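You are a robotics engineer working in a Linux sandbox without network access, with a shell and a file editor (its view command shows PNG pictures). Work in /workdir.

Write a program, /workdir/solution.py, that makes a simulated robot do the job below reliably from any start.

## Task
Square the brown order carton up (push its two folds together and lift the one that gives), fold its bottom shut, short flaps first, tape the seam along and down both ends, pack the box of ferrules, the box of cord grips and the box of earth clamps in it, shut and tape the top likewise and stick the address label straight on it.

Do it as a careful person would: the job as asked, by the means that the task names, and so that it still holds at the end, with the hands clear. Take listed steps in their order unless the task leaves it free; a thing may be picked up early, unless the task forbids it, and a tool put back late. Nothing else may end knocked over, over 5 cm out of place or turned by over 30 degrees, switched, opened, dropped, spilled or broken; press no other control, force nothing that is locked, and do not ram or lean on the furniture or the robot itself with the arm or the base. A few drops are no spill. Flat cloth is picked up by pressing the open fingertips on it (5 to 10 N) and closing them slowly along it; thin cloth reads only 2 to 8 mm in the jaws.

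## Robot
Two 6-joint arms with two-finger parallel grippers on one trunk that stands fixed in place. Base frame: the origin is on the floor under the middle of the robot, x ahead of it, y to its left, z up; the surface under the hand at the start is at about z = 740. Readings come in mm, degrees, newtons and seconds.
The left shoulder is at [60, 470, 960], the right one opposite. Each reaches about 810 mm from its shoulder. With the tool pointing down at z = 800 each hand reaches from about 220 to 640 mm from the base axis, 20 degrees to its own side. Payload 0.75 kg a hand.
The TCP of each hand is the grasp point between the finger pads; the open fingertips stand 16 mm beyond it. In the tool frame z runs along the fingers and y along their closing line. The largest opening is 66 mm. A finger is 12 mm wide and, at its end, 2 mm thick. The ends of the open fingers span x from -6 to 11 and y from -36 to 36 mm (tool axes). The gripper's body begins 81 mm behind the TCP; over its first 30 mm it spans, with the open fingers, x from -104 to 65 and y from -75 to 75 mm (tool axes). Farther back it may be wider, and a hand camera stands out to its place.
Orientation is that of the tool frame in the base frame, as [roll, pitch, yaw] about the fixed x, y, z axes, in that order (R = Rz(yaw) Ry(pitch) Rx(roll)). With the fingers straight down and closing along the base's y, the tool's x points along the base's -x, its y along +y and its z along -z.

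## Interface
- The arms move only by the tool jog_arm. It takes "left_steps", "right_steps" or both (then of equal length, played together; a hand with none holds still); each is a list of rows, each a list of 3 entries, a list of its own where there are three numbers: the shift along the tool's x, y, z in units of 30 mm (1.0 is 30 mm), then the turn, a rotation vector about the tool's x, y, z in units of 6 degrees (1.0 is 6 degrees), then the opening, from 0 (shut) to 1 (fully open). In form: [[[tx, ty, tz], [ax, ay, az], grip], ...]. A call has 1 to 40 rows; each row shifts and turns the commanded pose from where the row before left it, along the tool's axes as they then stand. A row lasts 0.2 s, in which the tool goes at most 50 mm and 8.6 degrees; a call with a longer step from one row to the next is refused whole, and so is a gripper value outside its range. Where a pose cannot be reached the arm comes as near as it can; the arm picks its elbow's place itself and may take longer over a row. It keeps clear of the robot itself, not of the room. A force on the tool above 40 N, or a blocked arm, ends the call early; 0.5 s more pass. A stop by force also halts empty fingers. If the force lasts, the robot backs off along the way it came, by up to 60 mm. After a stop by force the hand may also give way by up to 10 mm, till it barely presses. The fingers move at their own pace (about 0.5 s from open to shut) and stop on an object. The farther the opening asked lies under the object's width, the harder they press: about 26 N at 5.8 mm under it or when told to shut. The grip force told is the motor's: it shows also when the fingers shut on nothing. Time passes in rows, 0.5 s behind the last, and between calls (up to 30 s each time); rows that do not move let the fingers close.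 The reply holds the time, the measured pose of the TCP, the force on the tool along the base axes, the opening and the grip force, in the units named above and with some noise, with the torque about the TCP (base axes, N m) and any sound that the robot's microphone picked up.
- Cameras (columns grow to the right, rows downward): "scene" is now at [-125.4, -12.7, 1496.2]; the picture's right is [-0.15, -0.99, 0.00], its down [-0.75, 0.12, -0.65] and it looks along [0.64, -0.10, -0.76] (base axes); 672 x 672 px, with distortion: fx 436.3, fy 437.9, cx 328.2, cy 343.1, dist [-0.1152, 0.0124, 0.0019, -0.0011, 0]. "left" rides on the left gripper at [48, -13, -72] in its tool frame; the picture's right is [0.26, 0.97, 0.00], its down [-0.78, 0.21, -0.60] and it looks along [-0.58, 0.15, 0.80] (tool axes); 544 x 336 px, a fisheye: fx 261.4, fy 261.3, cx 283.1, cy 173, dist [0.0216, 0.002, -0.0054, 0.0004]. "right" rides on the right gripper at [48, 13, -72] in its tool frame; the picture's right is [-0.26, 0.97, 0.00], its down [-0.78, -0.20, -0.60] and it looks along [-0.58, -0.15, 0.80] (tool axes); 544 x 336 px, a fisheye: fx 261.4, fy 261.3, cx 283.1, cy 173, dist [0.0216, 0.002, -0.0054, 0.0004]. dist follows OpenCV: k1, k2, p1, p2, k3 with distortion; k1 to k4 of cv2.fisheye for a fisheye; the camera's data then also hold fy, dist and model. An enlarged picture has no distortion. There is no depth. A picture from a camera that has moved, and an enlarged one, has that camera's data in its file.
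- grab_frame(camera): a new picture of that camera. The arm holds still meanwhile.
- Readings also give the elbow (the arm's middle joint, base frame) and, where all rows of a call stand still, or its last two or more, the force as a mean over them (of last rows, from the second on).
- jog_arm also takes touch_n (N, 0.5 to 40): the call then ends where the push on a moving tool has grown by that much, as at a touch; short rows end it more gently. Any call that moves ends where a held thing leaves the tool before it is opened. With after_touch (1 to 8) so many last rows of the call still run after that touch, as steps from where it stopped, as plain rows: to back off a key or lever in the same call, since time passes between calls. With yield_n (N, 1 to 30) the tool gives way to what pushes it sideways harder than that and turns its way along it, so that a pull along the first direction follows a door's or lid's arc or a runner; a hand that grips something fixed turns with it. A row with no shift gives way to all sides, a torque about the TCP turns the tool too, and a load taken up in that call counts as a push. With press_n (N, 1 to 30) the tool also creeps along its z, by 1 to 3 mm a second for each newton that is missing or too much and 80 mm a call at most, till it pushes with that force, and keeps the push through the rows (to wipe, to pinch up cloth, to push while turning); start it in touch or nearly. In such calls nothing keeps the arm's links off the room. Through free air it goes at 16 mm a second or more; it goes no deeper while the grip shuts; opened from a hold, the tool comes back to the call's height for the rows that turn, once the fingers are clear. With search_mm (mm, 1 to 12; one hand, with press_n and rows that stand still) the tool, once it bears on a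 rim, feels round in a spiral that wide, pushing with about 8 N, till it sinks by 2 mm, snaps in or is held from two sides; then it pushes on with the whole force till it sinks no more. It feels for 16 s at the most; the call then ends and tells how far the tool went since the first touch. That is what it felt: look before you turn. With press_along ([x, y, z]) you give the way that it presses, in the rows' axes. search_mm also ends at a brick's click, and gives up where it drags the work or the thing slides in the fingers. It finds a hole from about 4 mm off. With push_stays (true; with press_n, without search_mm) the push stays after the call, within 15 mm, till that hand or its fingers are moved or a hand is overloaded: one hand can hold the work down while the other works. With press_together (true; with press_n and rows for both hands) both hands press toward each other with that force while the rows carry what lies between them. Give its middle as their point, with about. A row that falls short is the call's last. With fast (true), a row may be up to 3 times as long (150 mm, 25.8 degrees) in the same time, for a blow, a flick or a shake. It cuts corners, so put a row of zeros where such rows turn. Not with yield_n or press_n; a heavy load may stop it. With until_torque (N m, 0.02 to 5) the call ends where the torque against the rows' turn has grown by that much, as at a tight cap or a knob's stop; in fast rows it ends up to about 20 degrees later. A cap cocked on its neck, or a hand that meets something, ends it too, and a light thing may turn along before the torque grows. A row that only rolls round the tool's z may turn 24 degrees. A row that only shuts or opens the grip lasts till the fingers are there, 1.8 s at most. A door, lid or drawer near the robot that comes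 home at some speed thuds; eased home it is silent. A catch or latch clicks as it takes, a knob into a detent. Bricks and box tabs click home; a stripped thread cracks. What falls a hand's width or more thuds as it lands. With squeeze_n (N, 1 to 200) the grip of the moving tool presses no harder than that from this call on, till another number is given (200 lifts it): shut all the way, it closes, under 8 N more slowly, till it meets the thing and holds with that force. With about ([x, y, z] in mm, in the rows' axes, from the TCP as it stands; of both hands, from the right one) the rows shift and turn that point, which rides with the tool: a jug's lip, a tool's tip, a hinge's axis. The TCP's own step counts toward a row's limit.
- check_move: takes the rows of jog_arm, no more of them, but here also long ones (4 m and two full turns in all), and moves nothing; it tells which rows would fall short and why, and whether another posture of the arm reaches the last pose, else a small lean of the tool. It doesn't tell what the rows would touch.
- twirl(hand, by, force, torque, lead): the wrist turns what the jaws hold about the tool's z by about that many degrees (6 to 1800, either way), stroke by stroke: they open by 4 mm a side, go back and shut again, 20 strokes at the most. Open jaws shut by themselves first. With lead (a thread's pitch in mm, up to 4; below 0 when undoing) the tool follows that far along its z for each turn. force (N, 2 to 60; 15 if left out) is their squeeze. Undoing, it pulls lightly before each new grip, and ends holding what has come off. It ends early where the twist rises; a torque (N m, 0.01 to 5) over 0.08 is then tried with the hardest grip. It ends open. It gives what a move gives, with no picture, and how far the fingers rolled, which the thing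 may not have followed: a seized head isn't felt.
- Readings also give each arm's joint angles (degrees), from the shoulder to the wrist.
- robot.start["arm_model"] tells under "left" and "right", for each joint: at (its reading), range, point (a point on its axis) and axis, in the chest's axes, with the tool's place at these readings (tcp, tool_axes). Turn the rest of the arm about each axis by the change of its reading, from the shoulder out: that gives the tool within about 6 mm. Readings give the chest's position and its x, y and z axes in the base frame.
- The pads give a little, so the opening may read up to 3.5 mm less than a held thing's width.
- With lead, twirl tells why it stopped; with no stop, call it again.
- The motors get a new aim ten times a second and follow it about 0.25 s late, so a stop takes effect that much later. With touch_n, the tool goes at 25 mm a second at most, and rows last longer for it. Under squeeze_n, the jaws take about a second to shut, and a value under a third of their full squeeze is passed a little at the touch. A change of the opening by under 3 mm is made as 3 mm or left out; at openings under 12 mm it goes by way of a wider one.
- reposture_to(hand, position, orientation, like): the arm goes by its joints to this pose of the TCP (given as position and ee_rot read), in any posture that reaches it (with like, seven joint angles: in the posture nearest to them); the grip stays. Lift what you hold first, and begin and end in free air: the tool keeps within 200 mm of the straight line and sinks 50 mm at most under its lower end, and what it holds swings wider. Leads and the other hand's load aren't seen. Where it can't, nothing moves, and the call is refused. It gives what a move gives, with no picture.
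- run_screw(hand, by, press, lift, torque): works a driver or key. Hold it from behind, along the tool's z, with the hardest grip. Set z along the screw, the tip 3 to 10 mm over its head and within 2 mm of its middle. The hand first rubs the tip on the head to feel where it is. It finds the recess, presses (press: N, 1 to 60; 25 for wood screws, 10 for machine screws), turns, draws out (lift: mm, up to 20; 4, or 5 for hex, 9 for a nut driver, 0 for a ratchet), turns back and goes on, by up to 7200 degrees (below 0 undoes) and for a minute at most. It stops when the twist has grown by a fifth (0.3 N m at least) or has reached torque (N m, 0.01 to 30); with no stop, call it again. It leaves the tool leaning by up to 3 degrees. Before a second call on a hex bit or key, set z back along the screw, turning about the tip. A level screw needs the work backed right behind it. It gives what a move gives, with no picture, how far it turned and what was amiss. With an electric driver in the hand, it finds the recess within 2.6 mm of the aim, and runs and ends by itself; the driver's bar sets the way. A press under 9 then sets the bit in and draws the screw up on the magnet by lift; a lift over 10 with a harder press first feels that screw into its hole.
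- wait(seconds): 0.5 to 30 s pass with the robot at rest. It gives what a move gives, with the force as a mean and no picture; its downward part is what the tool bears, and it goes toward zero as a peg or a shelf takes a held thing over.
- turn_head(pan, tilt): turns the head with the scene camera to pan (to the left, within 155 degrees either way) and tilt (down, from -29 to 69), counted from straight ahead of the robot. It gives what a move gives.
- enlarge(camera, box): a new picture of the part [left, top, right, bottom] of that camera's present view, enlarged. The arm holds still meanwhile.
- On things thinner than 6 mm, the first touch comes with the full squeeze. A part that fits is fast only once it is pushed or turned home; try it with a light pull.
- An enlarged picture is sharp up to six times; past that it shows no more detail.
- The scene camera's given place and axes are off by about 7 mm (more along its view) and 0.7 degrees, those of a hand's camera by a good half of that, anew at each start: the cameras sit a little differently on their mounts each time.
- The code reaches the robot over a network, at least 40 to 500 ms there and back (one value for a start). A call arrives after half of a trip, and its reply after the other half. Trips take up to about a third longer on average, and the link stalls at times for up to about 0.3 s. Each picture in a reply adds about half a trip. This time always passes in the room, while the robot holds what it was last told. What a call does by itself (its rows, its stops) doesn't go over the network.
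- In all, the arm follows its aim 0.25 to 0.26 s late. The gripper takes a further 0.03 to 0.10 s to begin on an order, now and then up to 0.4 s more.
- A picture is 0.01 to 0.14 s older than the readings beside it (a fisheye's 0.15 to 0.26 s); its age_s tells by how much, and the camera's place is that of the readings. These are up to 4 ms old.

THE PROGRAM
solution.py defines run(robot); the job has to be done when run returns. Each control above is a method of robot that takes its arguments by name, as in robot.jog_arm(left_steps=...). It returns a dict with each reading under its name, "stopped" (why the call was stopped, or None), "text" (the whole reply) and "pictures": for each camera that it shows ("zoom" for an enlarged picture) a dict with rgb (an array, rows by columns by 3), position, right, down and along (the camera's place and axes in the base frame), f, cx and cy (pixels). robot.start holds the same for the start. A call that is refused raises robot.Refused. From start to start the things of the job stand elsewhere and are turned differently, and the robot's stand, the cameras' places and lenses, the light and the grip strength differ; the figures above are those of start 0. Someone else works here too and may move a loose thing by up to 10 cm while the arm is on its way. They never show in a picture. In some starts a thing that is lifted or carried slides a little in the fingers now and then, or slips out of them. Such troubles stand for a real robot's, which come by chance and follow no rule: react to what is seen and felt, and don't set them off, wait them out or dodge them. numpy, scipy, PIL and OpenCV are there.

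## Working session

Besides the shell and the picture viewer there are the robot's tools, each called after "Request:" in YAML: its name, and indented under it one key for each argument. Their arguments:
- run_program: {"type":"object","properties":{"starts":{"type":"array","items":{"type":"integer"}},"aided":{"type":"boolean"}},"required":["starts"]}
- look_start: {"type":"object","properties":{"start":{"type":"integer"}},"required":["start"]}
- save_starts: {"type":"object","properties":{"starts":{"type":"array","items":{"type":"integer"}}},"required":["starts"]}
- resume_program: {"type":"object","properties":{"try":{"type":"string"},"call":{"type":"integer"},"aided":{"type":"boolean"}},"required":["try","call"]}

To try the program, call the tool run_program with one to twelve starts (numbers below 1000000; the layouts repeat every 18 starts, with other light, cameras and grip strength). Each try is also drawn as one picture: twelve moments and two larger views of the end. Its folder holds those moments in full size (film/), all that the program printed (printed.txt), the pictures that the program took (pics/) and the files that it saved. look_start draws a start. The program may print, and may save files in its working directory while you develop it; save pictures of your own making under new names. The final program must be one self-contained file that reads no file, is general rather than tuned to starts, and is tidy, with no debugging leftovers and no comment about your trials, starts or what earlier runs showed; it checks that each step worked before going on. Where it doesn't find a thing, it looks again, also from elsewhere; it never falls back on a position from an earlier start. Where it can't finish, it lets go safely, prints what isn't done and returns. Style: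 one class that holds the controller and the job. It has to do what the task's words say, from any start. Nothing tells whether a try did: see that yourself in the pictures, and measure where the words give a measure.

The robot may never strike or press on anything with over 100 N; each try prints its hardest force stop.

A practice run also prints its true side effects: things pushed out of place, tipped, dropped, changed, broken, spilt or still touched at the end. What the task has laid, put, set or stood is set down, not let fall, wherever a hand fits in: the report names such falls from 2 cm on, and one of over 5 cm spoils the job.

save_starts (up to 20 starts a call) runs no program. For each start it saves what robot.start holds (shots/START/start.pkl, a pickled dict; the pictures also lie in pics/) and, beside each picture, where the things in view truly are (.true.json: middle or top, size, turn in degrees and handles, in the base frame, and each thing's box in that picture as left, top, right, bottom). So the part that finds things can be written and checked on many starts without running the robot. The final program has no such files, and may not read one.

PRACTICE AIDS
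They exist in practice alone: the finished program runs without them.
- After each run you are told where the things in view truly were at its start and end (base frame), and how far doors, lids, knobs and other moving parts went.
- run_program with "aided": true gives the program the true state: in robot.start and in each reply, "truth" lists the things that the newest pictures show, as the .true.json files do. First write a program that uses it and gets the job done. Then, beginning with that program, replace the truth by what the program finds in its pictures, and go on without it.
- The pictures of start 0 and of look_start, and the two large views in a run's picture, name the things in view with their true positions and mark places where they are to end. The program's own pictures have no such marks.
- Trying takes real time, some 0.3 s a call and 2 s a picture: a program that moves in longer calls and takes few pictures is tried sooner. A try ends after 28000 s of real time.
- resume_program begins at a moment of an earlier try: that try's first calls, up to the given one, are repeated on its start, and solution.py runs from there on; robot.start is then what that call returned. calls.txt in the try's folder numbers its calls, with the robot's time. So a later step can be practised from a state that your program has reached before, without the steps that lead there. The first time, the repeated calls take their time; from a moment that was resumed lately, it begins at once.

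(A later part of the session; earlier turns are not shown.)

```bash
cd /workdir; cat src/f_square.py src/g_flaps.py src/h_tape.py
```

```text
    # ------------------------------------------------------------------ squaring the carton up

    def tray_edge(self):
        return self.tray['centre'][1] - 146 * abs(sind(self.tray['yaw'])) - 71 * abs(cosd(self.tray['yaw']))

    def taping_site(self):
        return vec(max(378, self.near + 90), min(-155, self.tray_edge() - 100), 0)

    def drag_blank(self):
        """Slides the flat carton to where both hands reach its folds."""
        site = vec(max(325, self.near + 105), self.tray_edge() - 228, 0)
        site[1] = np.clip(self.gun['centre'][1] + 300, site[1], site[1] + 12)
        for _ in range(3):
            if norm(self.carton['centre'] - site) < 14 and abs(self.carton['yaw']) < 5:
                return
            carton = self.approach(self.locate, lambda carton: {
                'right': (level(carton['centre'], 815), frame(-Z, -heading(carton['yaw'])), 66)})
            start, axes = level(carton['centre'], 749), frame(-Z, -heading(carton['yaw']))
            push = 3.5 * unit(site - carton['centre']) - 10 * Z
            self.move(10, right=[(start + 12 * Z, axes), (start, axes, 66, -10 * Z)])
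            self.move(10, 2, right=[(level(site, 749), frame(-Z, -X), 66, push)] * 2 + [(level(site, 830), None)])
            self.locate(centre=site, yaw=0)

    def fold_poses(self, carton):
        """Poses of the shut left fingers at the left fold and of the outer right finger at the right fold."""
        ahead = heading(carton['yaw'])
        right = np.cross(ahead, Z)
        fold = level(carton['centre'] - (100 + 70 * cosd(carton['angle'])) * right, TABLE)

        def stop(out, up, lean=20, roll=None):
            roll = reach if roll is None else roll
            lean = min(lean, 23 - roll / 5)
            axes = frame(spin(roll * right) @ (sind(lean) * right - cosd(lean) * Z), spin(-roll * Z) @ right)
            return fold - out * right + up * Z - 3 * axes[:, 0], axes, 0

        def fork(angle, out, up, lean=15):
            axes = frame(-sind(lean) * right - cosd(lean) * Z, -ahead)
            corner = fold + (200 + 140 * cosd(angle) + out) * right + (3.5 + 140 * sind(angle) + up) * Z
            return corner + 33 * axes[:, 1], axes, 66

        reach = next((roll for roll in (0, 8, 16, 24) if all(
            inverse('left', *stop(-25, up, roll=roll)[:2]) is not None for up in (0, 60))), 30)
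        return fold, right, stop, fork

    def push_folds(self):
        """Pushes the folds together, lifts the right one, and bends the tube past square, since it springs back."""
        def plan(carton):
            _, _, stop, fork = self.fold_poses(carton)
            return {'left': stop(12, 60), 'right': fork(carton['angle'], 16, 55)}

        carton = self.approach(self.locate, plan)
        fold, right, stop, fork = self.fold_poses(carton)
        start = carton['angle']
        flat = start < 10
        self.move(12, left=stop(12, 8), right=fork(start, 16, 0))
        floor = -self.feel('left', stop(12, 0), -Z)
        rise = -self.feel('right', fork(start, 16, -8), -Z) if flat else 0
        self.move(4, rest=2, left=stop(7, floor - 2), right=fork(start, 10, rise))
        self.settle('right', within=1.2)
        self.move(3, left=stop(2.5, floor - 2), right=fork(start, 0, rise))
        arc = [step for step in ((2, 9, 8, 20, 15), (12, 14, 12, 20, 15), (12, 20, 13, 20, 15), (20, 20, 13, 20, 15),
                                 (30, 16, 12, 20, 15), (45, 12, 9, 22, 15), (60, 9, 7, 24, 18), (76, 6, 6, 24, 14))
               if step[0] >= start]
        for angle, push, brace, left_lean, right_lean in arc:
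            toward = unit((200 + 140 * cosd(angle)) * right + 140 * sind(angle) * Z)
            self.move(5, rest=2, left=(*stop(2.5, floor - 2, left_lean), brace * toward - 3 * Z),
                      right=(*fork(angle, -2, rise, right_lean), -push * toward))
        self.move(5, left=[stop(5, floor - 2, 24), stop(17, floor + 2, 24)],
                  right=[(*fork(angle, -2, rise, 12), -3 * right - 10 * Z) for angle in (80, 86)])
        self.move(15, rest=0, left=[stop(28, 50, 24), stop(70, 170, 24)])
        self.park('left')
        self.move(6, right=[(*fork(angle, -2, rise, lean), -push * (0.2 * right + Z)) for angle, lean, push in
                            ((95, 10, 10), (110, 5, 6), (120, 2, 5), (130, 0, 4), (141, 0, 4))])
        self.now = self.robot.wait(seconds=4)
        self.move(8, right=[fork(125, 0, 5, 0), fork(105, 8, 12, 0), fork(80, 15, 25, 0), fork(80, 25, 70, 0)])
        self.park()
        return level(fold, 0), right

    def square(self):
        if self.carton['angle'] < 10:
            self.drag_blank()
        if self.carton['angle'] < 78:
            fold, right = self.push_folds()
            self.locate(*[{'angle': angle, 'centre': fold + (100 + 70 * cosd(angle)) * right} for angle in (87, 65, 40, 2)])
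        if self.carton['angle'] < 78:
            raise RuntimeError('the carton is not square')

    def stand(self):
        """Takes the lying tube by its upper bottom flap and stands it bottom up."""
        def held(carton, centre, tip_up, turn=0, bend=20, back=0):
            ahead = heading(carton['yaw'])
            left = np.cross(Z, ahead)
            body = spin(turn * Z) @ spin(tip_up * left)
            flap = body @ spin(bend * left)
            fingers = cosd(15) * ahead + sind(15) * left
            axes = flap @ frame(fingers, np.cross(-Z, fingers))
            hinge = centre + body @ (72 * sind(carton['angle']) * Z - 57.5 * ahead - 70 * cosd(carton['angle']) * left)
            return hinge - 43 * flap @ ahead - back * axes[:, 2], axes

        def lying(carton):
            return level(carton['centre'], TABLE + 3.5 + 70 * sind(carton['angle']))

        if self.carton['lie'] == 'tube':
            carton = self.approach(self.locate, lambda carton: {'right': (*held(carton, lying(carton), 0, back=48), 66)})
            centre, site, turn = lying(carton), self.taping_site(), -90 - carton['yaw']
            tip, axes = held(carton, centre, 0)
            self.move(10, right=[(tip - 8 * Z, axes), (tip - 8 * Z, axes, 25), (tip, axes, 10)])
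            self.grip('right', 0)
            way = []
            for part in np.linspace(0.04, 1, 25):
                angle, turned = np.interp(part, (0, 0.55, 0.75), (0, 75, 90)), np.interp(part, (0.42, 0.95), (0, 1))
                height = 125.5 * sind(angle) + 73.5 * cosd(angle) + np.interp(part, (0, 0.4), (4, 24))
                way.append(held(carton, level(centre + turned ** 2 * (site - centre), TABLE + height), angle, turned * turn))
            down = level(site, TABLE + 124.5)
            self.move(18, 5, right=way)
            self.move(6, right=[held(carton, down, 90, turn), held(carton, down, 90, turn, bend=0)])
            self.grip('right', 40)
            self.move(12, right=held(carton, down, 90, turn, bend=0, back=70))
            self.park()
            self.locate({'lie': 'legs', 'centre': site, 'yaw': 0, 'angle': carton['angle']}, {})
        if self.carton['lie'] != 'legs':
            raise RuntimeError('the carton does not stand')

    # ------------------------------------------------------------------ folding the flaps

    def hinge(self, carton, flap):
        """The middle of a flap's hinge, and the way into the carton from there."""
        inward = heading(carton['yaw'] - 90 * flap)
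        height = {'legs': 179, 'upright': 114.5}[carton['lie']] + 4 * (flap % 2)
        return level(carton['centre'] - (70 if flap % 2 else 100) * inward, TABLE + height), inward

    def see_flaps(self, *flaps):
        return self.locate(loose={flap: (-10, 110) for flap in flaps})

    def crease(self, flap, gap):
        """Squeezes a short flap against the inside of its wall, so that it springs back no higher than level."""
        def pose(carton, inside, up, opening):
            hinge, inward = self.hinge(carton, flap)
            left = np.cross(Z, heading(carton['yaw']))
            axes = spin(-6 * np.cross(Z, inward)) @ frame(-Z, -left)
            inner = axes[:, 1] * np.sign(axes[:, 1] @ inward)
            return hinge + 5 * left + inside * inward + up * Z - opening / 2 * inner, axes, opening

        carton = self.approach(self.locate, lambda carton: {'right': pose(carton, 90, 92, 66)}, self.carton)
        self.move(12, right=[pose(carton, 45, 45, 66), pose(carton, 45, -28, 66)])
        self.move(5, rest=3, right=[pose(carton, opening - 8, -28, opening) for opening in (56, 48, 40, 32, 26, gap)])
        self.move(12, right=[pose(carton, 45, -28, 66), pose(carton, 45, 45, 66), pose(carton, 90, 92, 66)])
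        self.carton['flaps'][flap] = 90

    def wedge(self, flap):
        """Wedges a flap over with the slanted back of the shut fingers, and pushes it flat."""
        def pose(carton, inside, up, lean):
            hinge, inward = self.hinge(carton, flap)
            camera_side = heading(carton['yaw'] - (180 if flap % 2 else 90))
            return (hinge + (25 if flap % 2 else -5) * camera_side + inside * inward + up * Z,
                    spin(lean * np.cross(Z, inward)) @ frame(-Z, camera_side), 0)

        def on_edge(carton, angle, up):
            lean, run = np.interp(angle, (10, 45), (18, 35)), np.interp(angle, (0, 55), (16, 34))
            return pose(carton, 70 * sind(angle) - run * cosd(67 - lean) - 5,
                        70 * cosd(angle) - run * sind(67 - lean) + 3 + up, lean)

        start = np.clip(self.carton['flaps'][flap], -10, 50)
        carton = self.approach(self.locate, lambda carton: {'right': on_edge(carton, start, 36)}, self.carton)
        flat = ((25, 5, 24), (28, -1, 12), (36, -7, 5)) if flap % 2 else ((27, 5, 24), (32, -4, 12), (38, -16, 5))
        self.move(5, right=[on_edge(carton, angle, -8) for angle in np.arange(start, 56, 5)] +
                  [pose(carton, *point) for point in flat])
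        self.move(12, right=[pose(carton, 34, 30, 5), pose(carton, 28, 85, 10)])
        self.carton['flaps'][flap] = 50 if flap % 2 else 65

    def fold_flaps(self):
        """Folds the short flaps in for good, and the long ones as far as they will stay."""
        def look(*flaps):
            self.park()
            return self.see_flaps(*flaps)['flaps']

        folds = look(0, 1, 2, 3)
        if max(folds[1::2]) < 30:
            for flap in (0, 2):
                for _ in range(2):
                    if folds[flap] < 45:
                        self.wedge(flap)
                        folds = look(flap)
                for gap in (19, 16, 13):
                    if 45 <= folds[flap] < 86:
                        self.crease(flap, gap)
                        folds = look(flap)
            if min(folds[::2]) < 80:
                raise RuntimeError('a short flap stands too high')
        for flap in (3, 1) * 2:
            if folds[flap] < 38:
                self.wedge(flap)
                folds = look(flap)
        if min(folds[1::2]) < 35:
            raise RuntimeError('a long flap stands too high')

    # ------------------------------------------------------------------ taping

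    def gun_grasp(self, gun, offset=np.zeros(3)):
        """The right hand's pose at the lying gun, shifted in the gun's own axes."""
        turn = spin(gun['yaw'] * Z)
        return gun['centre'] + turn @ (self.hold[0] + offset), turn @ self.hold[1]

    def gun_pose(self, roller, ahead, tilt):
        """The right hand's pose that has the gun on edge, with its nose tilted down and its roller at a place."""
        nose = cosd(tilt) * ahead - sind(tilt) * Z
        turn = np.column_stack([nose, sind(tilt) * ahead + cosd(tilt) * Z, np.cross(ahead, Z)])
        return roller + turn @ (self.hold[0] - ROLLER), turn @ self.hold[1], 0

    def set_hold(self, tip, lean):
        """Notes where in the gun's own axes the fingertips hold it, and how far back the hand leans."""
        self.hold = (tip, frame(vec(sind(lean), 0, -cosd(lean)), -X))
        self.lever['right'] = (ROLLER - tip) @ self.hold[1]

    def see_gun(self):
        for radius in (210, 330):
            gun = self.find_gun([self.look(self.gun['centre'], radius)])
            if gun:
                self.gun = gun
                self.mark_obstacles()
                return gun
        raise RuntimeError('the tape gun is not to be seen')

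    def take_gun(self):
        gun = self.see_gun()
        for lean in (38, 41, 34):
            self.set_hold(vec(-38, -16, -14), lean)
            q = inverse('right', *self.gun_grasp(gun))
            if q is not None and abs(q[4] - self.offset['right'][4]) > 4:
                break
        self.travel(right=(*self.gun_grasp(gun, vec(-130, 0, 150)), 66))
        gun = self.see_gun()
        self.travel(right=(*self.gun_grasp(gun, vec(-35, 0, 62)), 66))
        self.settle('right')
        self.move(22, rest=2, right=self.gun_grasp(gun))
        self.settle('right')
        self.grip('right', 0, 4)
        if not 16 < self.width('right') < 30:
            self.grip('right', 66)
            self.move(22, right=self.gun_grasp(gun, vec(-35, 0, 70)))
            raise RuntimeError('the tape gun was missed')
        self.holding['right'] = 'gun'
        self.load['right'] = ((vec(15, -5, 0) - self.hold[0]) @ self.hold[1], 4.5)
        self.move(25, right=self.gun_grasp(gun, 75 * Z))
        self.set_hold(vec(-33, -16, -14), 44)
        self.carried['right'] = (np.vstack(GUN_PARTS) - self.hold[0]) @ self.hold[1]
        for part in ('roll', 'handle', 'roller'):
            del self.obstacles[part]

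    def see_hold(self):
        """Shows the gun edge-on to the scene camera, to learn how it has settled in the fingers."""
        place = vec(450, min(self.carton['centre'][1] - 150, -300), 950)
        self.travel(right=self.gun_pose(place, heading(bearing(place - self.overview['position'])), 62))
        tip, axes = self.pose('right')
        view = self.look(tip, 210)
        masks = self.colours(view['rgb'])
        other = (masks['orange'] + masks['green'] + masks['dark']) == 0

        def score(values):
            held = frame(vec(sind(values[2]), 0, -cosd(values[2])), -X)
            total = 0
            for part, colour in zip(GUN_PARTS, ('orange', 'green')):
                pixels = project(view, tip + (part - (values[0], -16, values[1])) @ held @ axes.T)
                shape = cv2.fillConvexPoly(np.zeros(other.shape, np.uint8),
                                           cv2.convexHull(np.int32(16 * pixels)), 1, cv2.LINE_8, 4) > 0
                total += (masks[colour][shape].sum() - other[shape].sum()) / np.sqrt(shape.sum() + 1) / 100
            return total

        values, quality = climb(score, (-33, -14, 44), (4, 4, 3), 4)
        if quality < 0.8 or self.width('right') < 12:
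            raise RuntimeError('the tape gun is not in the hand as it should be')
        self.set_hold(vec(values[0], -16, values[1]), values[2])

    def put_gun_back(self):
        if self.width('right') > 12:
            self.travel(right=(*self.gun_grasp(self.gun, 70 * Z), 0))
            self.settle('right')
            self.move(12, right=[self.gun_grasp(self.gun, 12 * Z), self.gun_grasp(self.gun, 5 * Z)])
            self.load['right'] = (np.zeros(3), 0)
            self.move(rest=2, right=self.gun_grasp(self.gun, -Z))
            self.grip('right', 66, 4)
            self.move(22, right=self.gun_grasp(self.gun, vec(-40, 0, 66)))
        self.empty('right')
        self.mark_obstacles()

    def lid(self):
        """The middle of the shut flaps' upper face, the way along the seam and the way to the left."""
        ahead = heading(self.carton['yaw'])
        return level(self.carton['centre'], self.hinge(self.carton, 1)[0][2] + 3.5), ahead, np.cross(Z, ahead)

    def hold_flaps(self, along, aside, turn):
        """Lays the shut left fingers across the seam, and so shuts the long flaps and holds the carton down."""
        top, ahead, left = self.lid()
        axes, spot = spin(turn * Z) @ frame(-sind(66) * left - cosd(66) * Z, Z), top + along * ahead + aside * left
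        if min(self.carton['flaps'][1::2]) < 80:
            self.travel(left=(spot - 18 * left + 85 * Z, axes, 0))
            self.move(6, left=[(spot - 18 * left + 50 * Z, axes), (spot - 6 * left + 22 * Z, axes, 0, -3 * Z)])
        else:
            self.travel(left=(spot + 40 * Z, axes, 0))
        self.move(6, rest=2, left=(spot + 5 * Z, axes, 0, -16 * Z))
        self.locate(flaps=[90] * 4, reach=15)

    def lift_left(self):
        self.move(15, rest=0, left=(self.target('left')[0] + 45 * Z, None))

    def roll(self, *points, speed=8):
        """Takes the roller through (along the seam, above the lid, tilt, push along, push down); True if tape ripped off."""
        top, ahead, _ = self.lid()
        self.heard = ''
        self.move(speed, 3, rest=2, right=[
            (*self.gun_pose(top + self.drift + along * ahead + up * Z, ahead, tilt), push * ahead - down * Z)
            for along, up, tilt, push, down in points])
        return 'rip' in self.heard

    def press_roller(self, point, normal):
        """Presses the roller on a face, and learns from where it comes to rest where that face is."""
        left = self.lid()[2]
        for _ in range(3):
            self.roll(point, speed=5)
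            miss = self.miss('right')
            self.drift = self.drift + np.clip(miss @ normal, -8, 8) * normal - 0.7 * (miss @ left) * left
            if abs(miss @ normal) < 2.5:
                break
        self.drift = np.clip(self.drift, -16, 16)

    def begin_stroke(self, along, up, tilt, flipped):
        top, ahead, _ = self.lid()
        self.drift = np.zeros(3)
        self.travel(0.8, right=(*self.gun_pose(top + along * ahead + up * Z, ahead, tilt), flipped))
        self.settle('right')

    def tape_far_half(self, push):
        """Tapes up the far end and along the seam to its middle.  True if tape ripped off on the end."""
        ahead = self.lid()[1]
        self.begin_stroke(132, 45, 74, False)
        self.roll((140, 0, 86, 0, 0), (136, -52, 93, 0, 0), (122, -52, 93, 0, 0), speed=12)
        self.press_roller((115.5, -52, 93, -push, 0), ahead)
        ripped = self.roll((115.5, -52, 93, -push, 0), (115.5, -16, 93, -push, 0), speed=6)
        self.roll((115.5, -3, 92, -push, 0), (111, 9, 89, -push, 3), (100, 14, 85, -1, 4), (92, 12, 82, 0, 6), speed=5)
        self.press_roller((90, 12, 82, 0, 7), Z)
        self.roll((-28, 12, 76, -1, 7))
        self.roll((-20, 65, 76, 0, 0), speed=15)
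        return ripped

    def tape_near_half(self, push):
        """Tapes from the seam's middle along it and down the near end."""
        ahead = self.lid()[1]
        self.begin_stroke(-5, 60, 24, True)
        self.roll((0, 20, 24, 0, 0), speed=12)
        self.press_roller((0, 12, 24, 0, 5), Z)
        self.roll((-100, 12, 20, -0.5, 5), (-111, 9, 18, 1, 3), (-118, -2, 17, 2, 1), (-119, -12, 17, 0, 0), speed=7)
        self.press_roller((-115.5, -12, 17, push, 0), ahead)
        self.roll((-115.5, 0, 17, push, 0), (-115.5, -50, 20, push, 1), speed=5)
        self.roll((-135, -45, 20, 0, 0), (-150, 40, 22, 0, 0), speed=15)

    def see_tape(self):
        """Whether the far and the near half of the seam, the latter with its end, are covered."""
        self.locate(flaps=[90] * 4, loose={1: (40, 90), 3: (40, 90)})
        top, ahead, left = self.lid()
        seam = top + lattice(np.arange(-90, 91, 10), (-12, 12), (0,)) @ np.array([ahead, left, Z])
        end = top + lattice((-103.5,), (-12, 12), (-12, -22, -32)) @ np.array([ahead, left, Z])
        covered = sample(self.colours(self.view['rgb'])['orange'], project(self.view, np.vstack([seam, end]))) > 0.5
        rows = covered[:len(seam)].reshape(-1, 2).any(1)
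        return rows[8:].all(), rows[:9].all() and covered[len(seam):].mean() > 0.6

    def tape(self):
        """Shuts the long flaps, and tapes the seam and both its ends in two overlapping strips."""
        if not self.holding['right']:
            self.take_gun()
        for push in (4.3, 5, 5.5):
            if all(self.taped.values()):
                break
            self.see_hold()
            self.see_flaps(1, 3)
            if not (self.taped['far end'] and self.taped['far half']):
                self.hold_flaps(-75, -16, 0)
                self.taped['far end'] |= self.tape_far_half(push)
                self.lift_left()
            if not self.taped['near half']:
                self.hold_flaps(55, 6, 10)
                self.tape_near_half(push + 1)
                self.lift_left()
            self.park('left')
            self.travel(right=self.gun_pose(vec(450, min(self.carton['centre'][1] - 150, -300), 950), heading(-25), 62))
            self.taped['far half'], self.taped['near half'] = self.see_tape()
        self.put_gun_back()
        self.park()
        if not all(self.taped.values()):
            raise RuntimeError('the tape does not cover the seam and its ends')
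        self.taped = dict.fromkeys(self.taped, False)
```

```bash
cd /workdir; cat src/i_turn.py src/j_pack.py src/k_label.py src/z_run.py harness.py; cat solution.py; ls ck; cat v/ed.py
```

```text
    # ------------------------------------------------------------------ turning and pushing the carton

    def quarter_turn(self, height, lifted, landed, end):
        """Squeezes the long walls between both hands' fingertips and tips the carton away from the robot."""
        def poses(spot, yaw, turned, gap, squeeze=0):
            left = heading(yaw + 90)
            return {hand: (spot + side * (73.5 + gap) * left, spin((turned + 5) * left) @ frame(-side * left, -Z), 0,
                           squeeze * (0.15 * Z - side * left)) for hand, side in SIDE.items()}

        def spot(carton):
            return level(carton['centre'] - 55 * heading(carton['yaw']), TABLE + height)

        carton = self.approach(self.locate, lambda carton: {
            hand: pose[:3] for hand, pose in poses(spot(carton) + 10 * Z, carton['yaw'], 0, 30).items()})
        start, yaw = spot(carton), carton['yaw']
        self.move(10, **poses(start, yaw, 0, 10))
        self.settle(*SIDE)
        self.move(4, rest=2, **poses(start, yaw, 0, -1.5, 6))
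        way = [poses(level((start + end) / 2, TABLE + lifted - 30), yaw / 2, 40, -1.5, 6),
               poses(level(end, TABLE + lifted), 0, 90, -1.5, 6)]
        self.move(7, 4, rest=2, **{hand: [pose[hand] for pose in way] for hand in SIDE})
        self.move(7, rest=2, **poses(level(end, TABLE + landed), 0, 90, -1.5, 6))
        self.move(6, **poses(level(end, TABLE + landed + 2), 0, 90, 12))
        self.move(15, **poses(level(end, TABLE + landed + 60), 0, 80, 40))
        self.park()

    def turn_over(self):
        site = vec(max(345, self.near + 90), self.tray_edge() - 192, 0)
        if self.carton['lie'] == 'legs':
            self.quarter_turn(125.5, 255, 156, site + 25 * X)
            self.locate({'lie': 'side', 'flaps': [0] * 4, 'angle': 90, 'centre': site + 25 * X, 'yaw': 0}, {})
        if self.carton['lie'] == 'side':
            self.quarter_turn(122, 230, 114, site - 18 * X)
            self.locate({'lie': 'upright', 'centre': site, 'yaw': 0}, {})
        if self.carton['lie'] != 'upright':
            raise RuntimeError('the carton is not upright')

    def push_carton(self, y):
        """Pushes the upright carton sideways with two fingertips, which also sets it straight."""
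        def pose(centre, yaw, gap, up=0):
            push = -SIDE[hand] * heading(yaw + 90)
            return level(centre - (73.5 + gap) * push, 803 + up), frame(cosd(42) * push - sind(42) * Z, Z), 66

        if abs(self.carton['centre'][1] - y) > 12:
            hand = 'left' if self.carton['centre'][1] > y else 'right'
            carton = self.approach(self.locate, lambda carton: {hand: pose(carton['centre'], carton['yaw'], 22, 25)})
            end = vec(carton['centre'][0], y, 0)
            self.move(8, rest=3, **{hand: [pose(carton['centre'], carton['yaw'], 8), pose(end, 0, -1)]})
            self.move(15, **{hand: pose(end, 0, 40, 45)})
            self.park()
            self.locate(centre=end, yaw=0)

    # ------------------------------------------------------------------ packing

    def see_box(self, name):
        """A box where it was last seen, or else anywhere round about."""
        best = None
        known = self.boxes.get(name)
        searches = [(known['centre'], known['yaw'], 15, 8)] if known else []
        searches += [(self.tray['centre'], self.tray['yaw'] + 90, 115, 16), ((known or self.tray)['centre'], 0, 190, 88)]
        for centre, yaw, reach, swing in searches:
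            box = self.find_box(self.look(level(centre, 780), 100 + reach), name, vec(*centre[:2], yaw), reach, swing)
            best = box if best is None or box['quality'] > best['quality'] else best
            if best['quality'] > 0.5:
                break
        if best['quality'] < 0.3:
            raise RuntimeError(f'the box of {name} is not to be seen')
        self.boxes[name] = best
        return best

    def box_grasp(self, name, box, end, lean, skew, back=0):
        """Fingertips near one end of a box, with the hand leaning toward its other end."""
        toward = end * heading(box['yaw'] + skew)
        axes = frame(-cosd(lean) * Z - sind(lean) * toward, toward)
        tip = box['centre'] - (BOXES[name][0] / 2 - 28) * end * heading(box['yaw']) - 16 * Z
        return tip - back * axes[:, 2], axes, 66

    def packing_way(self, hand, name, carton):
        """Poses from above the carton down to where a box is let go; the first two go to the ends, rolled a little."""
        slot = {'ferrules': -1, 'cord grips': 1, 'earth clamps': 0}[name]
        length, _, height = BOXES[name]
        ahead = heading(carton['yaw'])
        left = np.cross(Z, ahead)
        side = SIDE[hand] * left
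        low = TABLE + 7 + height - 16 + (9 if slot else 3)
        return [(level(carton['centre'] + slot * along * ahead - across * side, z),
                 spin(-roll * slot * left) @ frame(-cosd(lean) * Z - sind(lean) * side, side))
                for along, across, z, lean, roll in ((25, length / 2 - 28, 980, 40, 6), (30, length / 2 - 26, 920, 32, 9),
                                                     (46, 33, low + 50, 27, 15), (52, 33, low, 27, 15))]

    def plan_pick(self, hand, name, box, skews=(0,)):
        return self.best_posture(hand, ((choice, [self.box_grasp(name, box, *choice, back) for back in (0, 70)])
                                        for skew in skews for choice in itertools.product((1, -1), (34, 40, 46), (skew,))),
                                 ignore=('tray',))

    def reaches_carton(self, hand, carton):
        return all(inverse(hand, *pose) is not None for name in BOXES for pose in self.packing_way(hand, name, carton))

    def take_box(self, hand, name, skews=(0,)):
        def plan(box):
            choice[:] = self.plan_pick(hand, name, box, skews) or ()
            if not choice:
                raise RuntimeError(f'the box of {name} is out of reach')
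            return {hand: self.box_grasp(name, box, *choice, 70)}

        choice = []
        box = self.approach(lambda: self.see_box(name), plan)
        tip, axes, _ = self.box_grasp(name, box, *choice)
        self.move(12, **{hand: (tip - 26 * axes[:, 2], axes)})
        self.settle(hand)
        self.move(8, **{hand: (tip, axes)})
        self.grip(hand, 0, 4)
        if abs(self.width(hand) + 2 - BOXES[name][1]) > 7 + abs(choice[2]) / 3:
            self.grip(hand, 66)
            self.move(15, **{hand: (tip - 70 * axes[:, 2], axes)})
            raise RuntimeError(f'the box of {name} was missed')
        self.holding[hand] = (name, tip, axes)
        corners = block_faces(box['centre'], box['yaw'], BOXES[name])
        self.carried[hand] = (np.vstack([corners[:, 0], corners.sum(1)]) - tip) @ axes
        self.move(12, **{hand: (tip + 70 * Z, axes)})

    def set_box_down(self, hand, tip, axes):
        self.travel(**{hand: (tip + 70 * Z, axes, 0)})
        self.move(8, rest=2, **{hand: (tip, axes)})
        self.grip(hand, 66)
        self.empty(hand)
        self.move(15, **{hand: (tip - 70 * axes[:, 2], axes)})

    def put_in(self, hand, name):
        way = self.packing_way(hand, name, self.carton)
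        self.travel(0.8, **{hand: (*way[0], 0)})
        self.settle(hand)
        if self.width(hand) < 20:
            self.empty(hand)
            raise RuntimeError(f'the box of {name} has slipped out')
        self.move(10, **{hand: way[1:3]})
        self.move(6, rest=2, **{hand: way[3]})
        self.grip(hand, min(66, BOXES[name][1] + 7), 4)
        self.empty(hand)
        self.packed.append(name)
        self.move(12, **{hand: way[2::-1]})

    def pack(self, name):
        if name in self.packed:
            return
        self.locate()
        beside_tray = dict(self.carton, yaw=0, centre=vec(self.carton['centre'][0], min(-75, self.tray_edge() - 84), 0))
        hand = 'left' if self.reaches_carton('left', beside_tray) else 'right'
        if hand == 'right' and not self.plan_pick(hand, name, self.see_box(name)):
            self.take_box('left', name, (0, 12, -12, 24, -24))
            self.hand_over(name)
        self.take_box(hand, name)
        if hand == 'left' and not self.packed:
            self.park(hand)
            self.push_carton(beside_tray['centre'][1])
        self.put_in(hand, name)
        self.park()

    def hand_over(self, name):
        """Sets a box down from the left hand on the spot that the ferrules have left, where the right hand reaches it."""
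        _, tip, axes = self.holding['left']
        box = self.boxes[name]
        spot = min((self.tray['centre'] + end * 92 * heading(self.tray['yaw']) for end in (1, -1)), key=lambda place: place[0])
        shift = level(spot - box['centre'], 0)
        self.set_box_down('left', tip + shift, axes)
        self.boxes[name] = dict(box, centre=box['centre'] + shift)
        self.park()

    # ------------------------------------------------------------------ the label

    def see_label(self):
        for radius in (150, 280):
            label = self.find_label([self.look(self.label['centre'], radius)])
            if label:
                self.label = label
                self.mark_obstacles()
                return label
        raise RuntimeError('the label is not to be seen')

    def label_grasp(self, centre, yaw, choice, tilt, back=0, up=0):
        """The left fingertips on the near left corner of a label, one above it and one below."""
        turn, side = choice
        along = heading(yaw + turn)
        tip = centre - 36 * heading(yaw) + 16 * heading(yaw + 90) - back * along + up * Z
        return tip, frame(cosd(tilt) * along - sind(tilt) * Z, side * np.cross(Z, along)), 24

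    def stick_label(self):
        self.locate()
        top, ahead, left = self.lid()
        spot, yaw = top + 33 * left, self.carton['yaw']
        label = self.see_label()

        def poses(choice):
            return [self.label_grasp(label['centre'], label['yaw'], choice, 25, back) for back in (0, 45)]

        def lays(choice):
            return [self.label_grasp(spot, yaw, choice, 14, back, up) for back, up in ((0, 6), (0, 80), (45, 12))]

        choice = self.best_posture('left', ((choice, poses(choice)) for choice in itertools.product((-35, -45, -55, -65, -25), (1, -1))
                                            if self.best_posture('left', [(choice, lays(choice))], ('carton',))), ('feeder',))
        print(choice)
        if not choice:
            raise RuntimeError('the label is out of reach')
        self.travel(left=self.label_grasp(label['centre'], label['yaw'], choice, 25, 45, 10))
        self.settle('left')
        tip, axes, _ = poses(choice)[0]
        self.move(8, left=(tip, axes))
        self.grip('left', 0, 4)
        out = heading(label['yaw'])
        self.move(10, left=[(tip + up * Z - back * out, axes) for back, up in ((10, 15), (60, 60), (70, 130))])
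        self.carried['left'] = (lattice((-14, 86), (-48, 16), (0, -45)) @ spin(label['yaw'] * Z).T) @ axes
        self.travel(left=(*self.label_grasp(spot, yaw, choice, 14, up=80)[:2], 0))
        self.settle('left')
        self.look(spot, 150)
        self.move(6, rest=2, left=self.label_grasp(spot, yaw, choice, 14, up=30)[:2])
        self.look(spot, 150)
        self.move(4, rest=2, left=self.label_grasp(spot, yaw, choice, 14, up=7)[:2])
        self.look(spot, 150)
        axes = frame(-cosd(20) * Z + sind(20) * left, -left)
        self.travel(right=(spot + 28 * ahead + 50 * Z, axes, 30))
        self.move(6, right=[(spot + 28 * ahead + 10 * Z, axes), (spot + 28 * ahead + 2 * Z, axes, 30, -6 * Z)])
        self.look(spot, 150)
        self.grip('left', 12)
        self.move(6, left=[self.label_grasp(spot, yaw, choice, 14, back, up)[:2] for back, up in ((45, 10), (60, 60))])
        self.empty('left')
        self.park('left')
        self.look(spot, 150)
        self.move(6, right=[(spot - 28 * ahead + 2 * Z, axes, 30, -6 * Z)] * 2 + [(spot - 28 * ahead + 60 * Z, axes)])
        self.park()
        self.look(spot, 150)

    # ------------------------------------------------------------------ the job

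    def empty(self, hand):
        self.holding[hand] = None
        self.carried[hand], self.lever[hand], self.load[hand] = np.zeros((0, 3)), np.zeros(3), (np.zeros(3), 0)

    def let_go(self):
        """Backs both hands off, puts down what they hold and parks them."""
        for hand in SIDE:
            tip, axes = self.pose(hand)
            opening = 0 if self.holding[hand] else min(66, self.width(hand) + 12)
            ways = [(tip + back * axes[:, 2] + up * Z, axes, opening) for back, up in ((-40, 70), (-50, 20), (0, 50))]
            for attempt in [functools.partial(self.move, **{hand: way}) for way in ways if tip[2] < 1000]:
                if self.attempt(attempt):
                    break
        for hand, held in self.holding.items():
            if held:
                self.attempt(self.put_gun_back if held == 'gun' else functools.partial(self.set_box_down, hand, *held[1:]))
        for hand in SIDE:
            self.attempt(functools.partial(self.park, hand))

    def attempt(self, action):
        try:
            action()
        except (RuntimeError, self.robot.Refused) as trouble:
            print(trouble)
            return False
        return True

    def close_top(self):
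        self.push_carton(self.taping_site()[1])
        self.fold_flaps()

    def steps(self):
        return [('finding the things', self.survey), ('squaring the carton up', self.square),
                ('standing it bottom up', self.stand), ('folding its bottom', self.fold_flaps),
                ('taping its bottom', self.tape), ('turning it over', self.turn_over),
                *[(f'packing the {name}', functools.partial(self.pack, name)) for name in BOXES],
                ('folding its top', self.close_top), ('taping its top', self.tape), ('sticking the label on', self.stick_label)]

    def work(self):
        steps = self.steps()
        for done, (_, step) in enumerate(steps):
            for _ in range(3):
                if self.attempt(step):
                    break
                self.let_go()
            else:
                print('Not done: ' + ', '.join(name for name, _ in steps[done:]))
                return
        print('The carton is packed, taped and labelled.')


def run(robot):
    Packer(robot).work()
import sys, os, pickle, time, traceback, glob
import numpy as np, cv2
import job
from job import *
np.set_printoptions(precision=1, suppress=True, linewidth=220, legacy='1.25')
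class Spy:
    def __init__(s,robot,d): s.r=robot; s.d=d; s.start=robot.start; s.Refused=robot.Refused
    def __getattr__(s,n):
        f=getattr(s.r,n)
        def g(**k):
            d=s.d; d.calls+=1
            try: r=f(**k)
            except s.r.Refused as e: print('   ! refused',n,str(e)[:160]); raise
            if r.get('pictures') and 'truth' in r:
                t=r['truth']; d.truth={x['name']:x for x in (t['things'] if isinstance(t,dict) else t)}
            extra=[l for l in r['text'].split('\n') if l.startswith(('stopped','heard','right hand out','left hand out')) or 'reach' in l]
            if extra and not all(l in('heard: rip','heard: snap') for l in extra): print(f'   ! #{d.calls}',' | '.join(extra).split('; the commanded')[0].replace('the force on the tool changed by as much as was asked','touch')[:170]+(' '+extra[-1] if len(extra)>1 and extra[-1].startswith('heard') else ''))
            return r
        return g
class Dev(Packer):
    def __init__(s,robot):
        s.calls=0; s.truth={}; s.stage=0
        super().__init__(Spy(robot,s))
        if s.now['clock']>0:
            k=s.key(); f=min(glob.glob('/workdir/ck/*.pkl'),key=lambda f:sum(abs(float(a)-float(b)) for a,b in zip(f[12:-4].split('_'),k.split('_'))))
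            now=s.now; s.__dict__.update(pickle.load(open(f,'rb'))); s.now=now; print('resumed',f[12:],k,'stage',s.stage)
    def key(s): return '%.1f_%.0f_%.0f_%.0f'%(s.now['clock'],*s.now['left_position'][:2],s.now['right_position'][0])
    def keep(s,name=''):
        s.now=s.robot.wait(seconds=.5)
        d={k:v for k,v in s.__dict__.items() if k not in('robot','now','view','last')}
        if 'overview' in d: d['overview']=dict(d['overview'],rgb=np.zeros(d['overview']['rgb'].shape[:2],bool))
        pickle.dump(d,open(f'/workdir/ck/{s.key()}.pkl','wb')); print(f'== {name} done: call {s.calls} t={s.now["clock"]:.0f}',flush=True)
    def tell(s,h):
        p,R=s.pose(h); c,Rc=s.target(h)
        print(f"   #{s.calls} {h[0].upper()}",p,'err',p-c,turn_of(R@Rc.T),'w',s.width(h),s.now[h+'_gripper_force'],'q',s.joints(h).round().astype(int))
    verbose=()
    def play(s,paths,**o):
        r=super().play(paths,**o); st=[f for f in traceback.extract_stack() if f.filename.endswith(('job.py','solution.py'))]
        w=[f for f in st if f.name in s.verbose]
        if w: print(f'   #{s.calls} {w[-1].name[:8]}:{w[-1].lineno}',' '.join(f"{h[0].upper()} {s.pose(h)[0]} m{s.miss(h)} w{s.width(h):.0f} F{np.round(s.now[h+'_contact_force']).astype(int)}" for h in paths))
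        return r
    def true_carton(s):
        T={k.replace('brown order carton','').strip():v for k,v in s.truth.items() if k.startswith('brown order carton')}
        o=''; c=T.get(''); th=T['left wall']['now'] if 'left wall' in T else 180-T['back wall']['now'] if 'back wall' in T else None
        if c:
            f=vec(*c['centre']); lie=s.carton['lie']; t=th or s.carton['angle']
            if c['tilt']<45: y=c['yaw']+90; C=f+70*cosd(t)*heading(c['yaw'])
            elif lie=='side': y=np.nan; C=f-72*Y
            else:
                y=wrap(c['yaw'],180); C=f-72*np.cross(Z,heading(y))+70*cosd(t)*heading(c['yaw'])
            o=f"err {(s.carton['centre']-C)[:2]} {s.carton['yaw']-y:.1f} z{f[2]:.0f} tilt {c['tilt']}"
        return o+f' th {th} '+' '.join(f"{k[0]}{k.split()[1][0].upper()}{v['now']:.0f}" for k,v in sorted(T.items()) if 'flap' in k and abs(v['now'])>3)
    def fit_carton(s,view,guess,reach,swing,loose):
        k,q=super().fit_carton(view,guess,reach,swing,loose); old=getattr(s,'carton',None); s.carton=k
        print(f"   #{s.calls} {k['lie']}",k['centre'][:2],f"yaw {k['yaw']:.1f} ang {k['angle']:.0f}",np.round(k['flaps']).astype(int),f'q{q:.2f} f{s.parts[1]:.2f} |',s.true_carton()); s.carton=old
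        s.draw(view,outline(carton_faces(k),view['position'])[0]); return k,q
    def draw(s,view,pts,name=''):
        im=np.clip(view['rgb'][...,::-1],0,255).astype(np.uint8).copy()
        for u in project(view,pts): cv2.circle(im,tuple(int(x) for x in np.round(u)),1,(255,0,0),-1)
        cv2.imwrite(f'fit{s.calls:04d}{name}.jpg',im)
    def calibrate(s,views,flat):
        pickle.dump([dict(v,rgb=np.clip(v['rgb'],0,255).astype(np.uint8)) for v in views],open('views.pkl','wb'))
        r=super().calibrate(views,flat); print('   cal',r,s.scene_error,s.offset['left'],s.offset['right']); return r
    def survey(s):
        super().survey(); print('   gun',s.gun['centre'][:2],round(s.gun['yaw']),'tray',s.tray['centre'][:2],round(s.tray['yaw']),'label',s.label['centre'][:2],round(s.label['yaw']),'near/far',s.near,s.far,'cloth' in s.obstacles)
    def thing(s,k): return next((v for n,v in s.truth.items() if k in n),None)
    def true_hold(s):
        g=s.thing('tape gun')
        if not g: return ''
        import dev
        tip,ax=s.pose('right'); c,G=dev.gunpose([g],ax@s.hold[1].T); z=G.T@ax
        return f"true tip {G.T@(tip-c)} lean {np.degrees(np.arctan2(z[0,2],-z[2,2])):.1f} roller err {c+G@ROLLER-tip-ax@s.lever['right']}"
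    def see_hold(s):
        try: super().see_hold()
        finally:
            tip,ax=s.pose('right'); print(f'   #{s.calls} hold',s.hold[0],round(np.degrees(np.arcsin(s.hold[1][0,2])),1),'w',s.width('right'),s.true_hold())
            s.draw(s.last,tip+(np.vstack(GUN_PARTS)-s.hold[0])@s.hold[1]@ax.T)
    def look(s,*a): s.last=super().look(*a); return s.last
    spy=False
    def roll(s,*p,**k):
        try: r=super().roll(*p,**k); return r
        finally:
            if s.spy:
                s.look(s.lid()[0],230); t=s.thing('tape gun'); print('      ',s.true_carton()[:60],'w',s.width('right'),s.true_hold(),'F',s.now['right_contact_force'])
            if any(p[-1][3:]) or s.spy: print(f'   #{s.calls} roll',p[-1],'miss',s.miss('right'),'drift',s.drift,'dq',(s.joints('right')-s.goal['right'][0]),s.heard.replace('heard: ',''))
    def see_tape(s):
        r=super().see_tape(); print('   tape',r,s.taped); return r
    def find_box(s,view,name,*a,**k):
        b=super().find_box(view,name,*a,**k); t=s.thing('box of '+name)
        print(f"   #{s.calls} {name} q{b['quality']:.2f}",b['centre'][:2],t and ((b['centre']-t['centre'])[:2],round(wrap(b['yaw']-t['yaw'],180))))
        if b['quality']<.5: s.draw(view,outline(block_faces(b['centre'],b['yaw'],BOXES[name])[:1],view['position'],4)[0])
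        return b
    def put_in(s,h,name):
        w=s.width(h); super().put_in(h,name); s.park(); s.look(level(s.carton['centre'],820),180); t=s.thing('box of '+name)
        print('   in',h,w,t and ((t['centre']-level(s.carton['centre'],740))@spin(Z*s.carton['yaw']),t['yaw'],t['tilt']))
    def attempt(s,f):
        try: f(); return True
        except (RuntimeError,s.robot.Refused) as e:
            tb=[x for x in traceback.extract_tb(e.__traceback__) if x.filename.endswith('job.py')]
            print(f'FAILED #{s.calls}',e,[(x.name,x.lineno) for x in tb][-4:]); return False
    def go(s,upto=99,tries=2,stages=None):
        if 'gun' in s.obstacles: del s.obstacles['gun']; s.mark_obstacles(); s.trim={h:np.zeros(6) for h in SIDE}
        for i,(name,f) in enumerate((stages or s.steps())[:upto+1]):
            if i<s.stage: continue
            for k in range(tries):
                if s.attempt(f): break
                [s.tell(h) for h in SIDE]; s.let_go()
            else: return False
            s.stage=i+1; s.keep(name)
        return True
import sys; sys.path.insert(0,'/workdir')
from harness import *
def run(robot):
    d=Dev(robot); d.spy=True; d.verbose=('crease','quarter_turn','take_box','put_in'); d.go(tries=1)
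128.8_300_469_302.pkl
219.2_300_463_307.pkl
257.2_299_463_306.pkl
417.8_299_464_307.pkl
def sub(p,*pairs):
    p='/workdir/'+p; s=open(p).read()
    for a,b in pairs:
        assert a in s,(p,a)
        s=s.replace(a,b)
    open(p,'w').write(s)
def cut(p,a,b,new):
    p='/workdir/'+p; s=open(p).read(); i=s.index(a); j=s.index(b,i+1) if b else len(s)
    open(p,'w').write(s[:i]+new+s[j:])
```

View /workdir/start0/pics/000_scene.png

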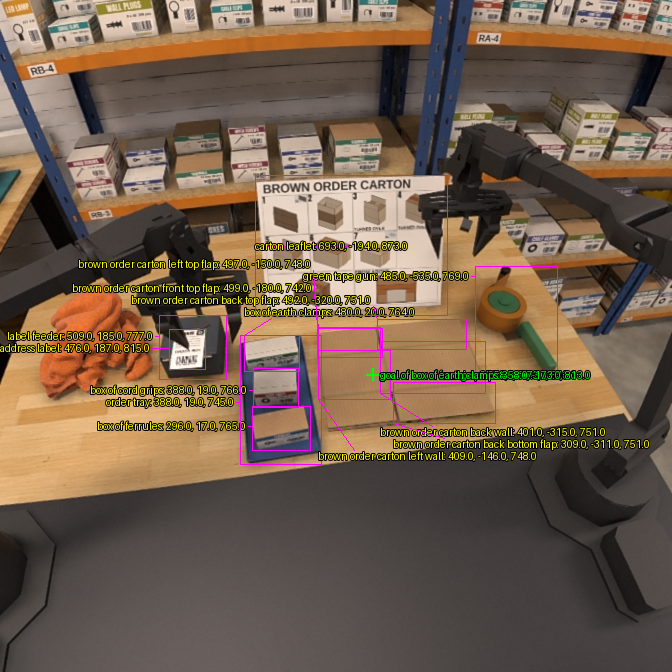

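```bash
cd /workdir; ls runs/086_start3 runs/086_start3/film | head -60; cat runs/086_start3/printed.txt | cut -c1-220 | tail -70; cat v/site2.py
```

```text
runs/086_start3:
calls.txt
film
film.png
fit0114.jpg
fit0116.jpg
fit0121.jpg
fit0123.jpg
fit0131.jpg
fit0133.jpg
fit0139.jpg
fit0141.jpg
fit0149.jpg
fit0151.jpg
fit0159.jpg
fit0161.jpg
fit0165.jpg
fit0167.jpg
fit0173.jpg
fit0185.jpg
fit0186.jpg
fit0190.jpg
pics
printed.txt
solution.py

runs/086_start3/film:
00_127s.png
01_143s.png
02_161s.png
03_196s.png
04_219s.png
05_245s.png
06_280s.png
07_311s.png
08_350s.png
09_412s.png
10_460s.png
11_493s.png
resumed 257.2_299_463_306.pkl 257.2_299_463_306 stage 3
   #114 legs [ 373.4 -138.9] yaw 4.5 ang 88 [ 0 -1 -2  0] q0.46 f0.82 | err [-4.3  1.1] -0.5 z866 tilt 90 th 87.9 
   #116 legs [ 373.4 -139.2] yaw 4.7 ang 88 [ 0 -1 -2  0] q0.40 f0.76 | err [-4.3  0.7] -0.3 z866 tilt 90 th 87.9 
   #121 legs [ 380.8 -137.1] yaw 5.6 ang 89 [63 -1 -2  0] q0.50 f0.86 | err [-3.6  0.6] -0.4 z866 tilt 90 th 89.0 rB57
   #122 crease:1069 R [ 334.8 -138.8 1007.8] m[-2.8 -2.5  0.2] w66 F[-4 -5 -1]
   #123 legs [ 380.8 -137.1] yaw 5.6 ang 89 [63 -1 -2  0] q0.47 f0.83 | err [-3.6  0.6] -0.4 z866 tilt 90 th 89.0 rB57
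   #124 crease:1069 R [ 338.4 -137.3 1007.2] m[ 0.8 -1.  -0.4] w66 F[-5 -6 -3]
   #125 crease:1070 R [ 296.  -139.9  889.9] m[3.2 0.8 2.3] w66 F[0 0 6]
   ! #126 stopped in row 8 (right hand): the held thing left the tool
   #127 crease:1071 R [ 284.2 -141.4  891.6] m[1.9 0.3 1.6] w18 F[ 1  0 -5]
   #128 crease:1072 R [ 340.  -133.4 1014.3] m[2.4 2.9 6.8] w66 F[-5 -4 -4]
   #131 legs [ 376.9 -134.9] yaw 6.6 ang 89 [90 -1 -2  0] q0.47 f0.86 | err [-3.1  0.8] -0.4 z866 tilt 90 th 88.5 rB86
   #133 legs [ 376.9 -135.2] yaw 6.6 ang 89 [90 -1 -2  0] q0.49 f0.84 | err [-3.1  0.4] -0.4 z866 tilt 90 th 88.5 rB86
   #139 legs [ 368.4 -139.5] yaw 6.4 ang 89 [90 -1 58  0] q0.50 f0.80 | err [-3.6  1.1] -0.6 z866 tilt 90 th 89.3 lB57 rB86
   #140 crease:1069 R [ 407.6 -129.4 1004.5] m[-2.7  0.4 -3. ] w66 F[-9 -8 -4]
   #141 legs [ 368.4 -139.5] yaw 6.3 ang 89 [90 -1 58  0] q0.51 f0.76 | err [-3.6  1.1] -0.7 z866 tilt 90 th 89.3 lB57 rB86
   #142 crease:1069 R [ 410.5 -130.8 1008. ] m[ 0.1 -1.   0.5] w66 F[-9 -9 -4]
   #143 crease:1070 R [ 458.7 -126.6  893.9] m[ 3.6 -1.7  6.3] w66 F[1 0 6]
   ! #144 stopped in row 8 (right hand): the held thing left the tool
   #145 crease:1071 R [ 468.4 -121.   899.7] m[2.8 2.7 9.7] w17 F[-8 -6 -3]
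   #146 crease:1072 R [ 411.2 -130.5 1018.7] m[ 0.8 -0.7 11.2] w66 F[10 10  3]
   #149 legs [ 377.6 -135.4] yaw 7.2 ang 89 [90 -1 86  0] q0.51 f0.83 | err [-4.1  0.1] -0.8 z866 tilt 90 th 88.9 lB84 rB86
   #150 crease:1069 R [ 416.9 -125.7 1006.3] m[-2.6 -0.6 -1.3] w66 F[-10  -9  -5]
   #151 legs [ 377.6 -135.4] yaw 7.0 ang 89 [90 -1 86  0] q0.53 f0.80 | err [-4.1  0.1] -1.0 z866 tilt 90 th 88.9 lB84 rB86
   #152 crease:1069 R [ 418.9 -125.2 1006.9] m[-0.5 -0.2 -0.6] w66 F[-8 -8 -3]
   #153 crease:1070 R [ 468.  -119.4  890.7] m[3.8 0.3 3.2] w66 F[2 2 5]
   ! #154 stopped in row 9 (right hand): the held thing left the tool
   #155 crease:1071 R [ 478.8 -117.5  893.1] m[2.6 0.7 2.9] w15 F[-5 -3 -4]
   #156 crease:1072 R [ 421.4 -124.8 1018.4] m[ 1.9  0.4 10.9] w66 F[12 10  3]
   #159 legs [ 387.2 -135. ] yaw 8.2 ang 89 [90 -1 92  0] q0.52 f0.81 | err [-4.1  0.4] -0.8 z866 tilt 90 th 88.4 lB92 rB85
   #161 legs [ 387.2 -135.4] yaw 8.1 ang 89 [90 -1 92  0] q0.52 f0.78 | err [-4.1  0. ] -0.9 z866 tilt 90 th 88.4 lB92 rB85
   #165 legs [ 384.9 -126.9] yaw 8.1 ang 90 [90 -1 92 50] q0.50 f0.81 | err [-2.3  0.5] 0.1 z866 tilt 90 th 89.3 bB45 lB92 rB87
   #167 legs [ 385.2 -126.5] yaw 8.1 ang 89 [90 -1 92 50] q0.47 f0.75 | err [-1.9  0.9] 0.1 z866 tilt 90 th 89.3 bB45 lB92 rB87
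   #173 legs [ 381.4 -137. ] yaw 8.4 ang 89 [90 44 92 50] q0.52 f0.72 | err [-4.6  0.3] -0.6 z866 tilt 90 th 88.9 bB45 fB45 lB91 rB87
== folding its bottom done: call 174 t=418
   #185 hold [-42.5 -16.  -19.5] 41.0 w 21.9 true tip [-40.4 -20.3 -15.4] lean 39.3 roller err [ 2.4 -3.2  4.9]
   #186 legs [ 381.  -136.6] yaw 8.4 ang 89 [90 44 92 46] q0.56 f0.73 | err [-4.9  0.7] -0.6 z866 tilt 90 th 88.9 bB45 fB45 lB91 rB87
   #190 legs [ 379.9 -132.8] yaw 8.4 ang 89 [90 90 90 90] q0.46 f0.72 | err [-5.1  0.6] -0.6 z866 tilt 90 th 88.9 bB90 fB89 fT4 lB92 rB93
       err [-5.1  0.6] -0.6 z866 tilt 90 th 88.9 bB91 fB89 fT4 lB94 w 21.9 true tip [-40.7 -20.9 -18.5] lean 38.9 roller err [ 5.8 -4.1  3.8] F [-2.6, -0.7, -4.1]
   #196 roll (122, -52, 93, 0, 0) miss [-1.7 -0.8 -7.1] drift [0. 0. 0.] dq [-0.   0.5  0.3  0.1  0.2 -0.3] 
FAILED #196 the right hand cannot reach [ 537.  -90. 1112.] [('tape', 1302), ('tape_far_half', 1261), ('roll', 1235), ('move', 398)]
   #196 L [ 310.3 -158.5  927.7] err [ 1.1  4.9 -3.8] [0.7 0.5 0.6] w 0.0 16.7 q [ 63  36  83 104  17  68]
   #196 R [ 490.6  -96.3 1150.8] err [ 0.4  0.5 -7.1] [-0.4  0.7  0.4] w 21.9 21.6 q [ 26  24  51  43  78 102]
from dry import *
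d=Dry(3); d.set_hold(vec(-41,-16,-16),40)
def W(h,tip,ax): return tip-ax@(TIP+199.7*Z)-vec(60,470*SIDE[h],960)
print('fail case',norm(W('right',*forward('right',vec(155,-43,163,100,-83,46)))),W('right',*forward('right',vec(155,-43,163,100,-83,46))))
for lie in ('legs','upright'):
 for yaw in (8,0,-8,-16):
  print(lie,'yaw',yaw)
  for y in (-130,-160,-190,-220,-250):
    o=''
    for x in (330,350,370,390):
        d.carton=dict(lie=lie,centre=vec(x,y,0),yaw=yaw,angle=90,flaps=[90]*4); top,a,l=d.lid()
        far=max(norm(W('right',*d.gun_pose(top+s*a+u*Z,a,t)[:2])) for s,u,t in ((140,0,86),(136,-52,93),(132,45,74),(111,9,89),(115,-3,92)))
        P=[d.gun_pose(top+s*a+u*Z,a,t)[:2] for s,u,t in ((-119,-12,17),(-115,-50,20),(-135,-45,20),(-150,40,22))]
        near=min(norm(W('right',*p)) for p in P); Q=[inverse('right',*p,True) for p in P]
        hold=norm(W('left',top-58*a-34*l+85*Z,frame(-sind(66)*l-cosd(66)*Z,Z)))
        o+=f" | x{x} far{602-far:3.0f} near{near:4.0f} {'ok' if all(q is not None for q in Q) else '--'} L{602-hold:4.0f}"
    print(y,o)
```

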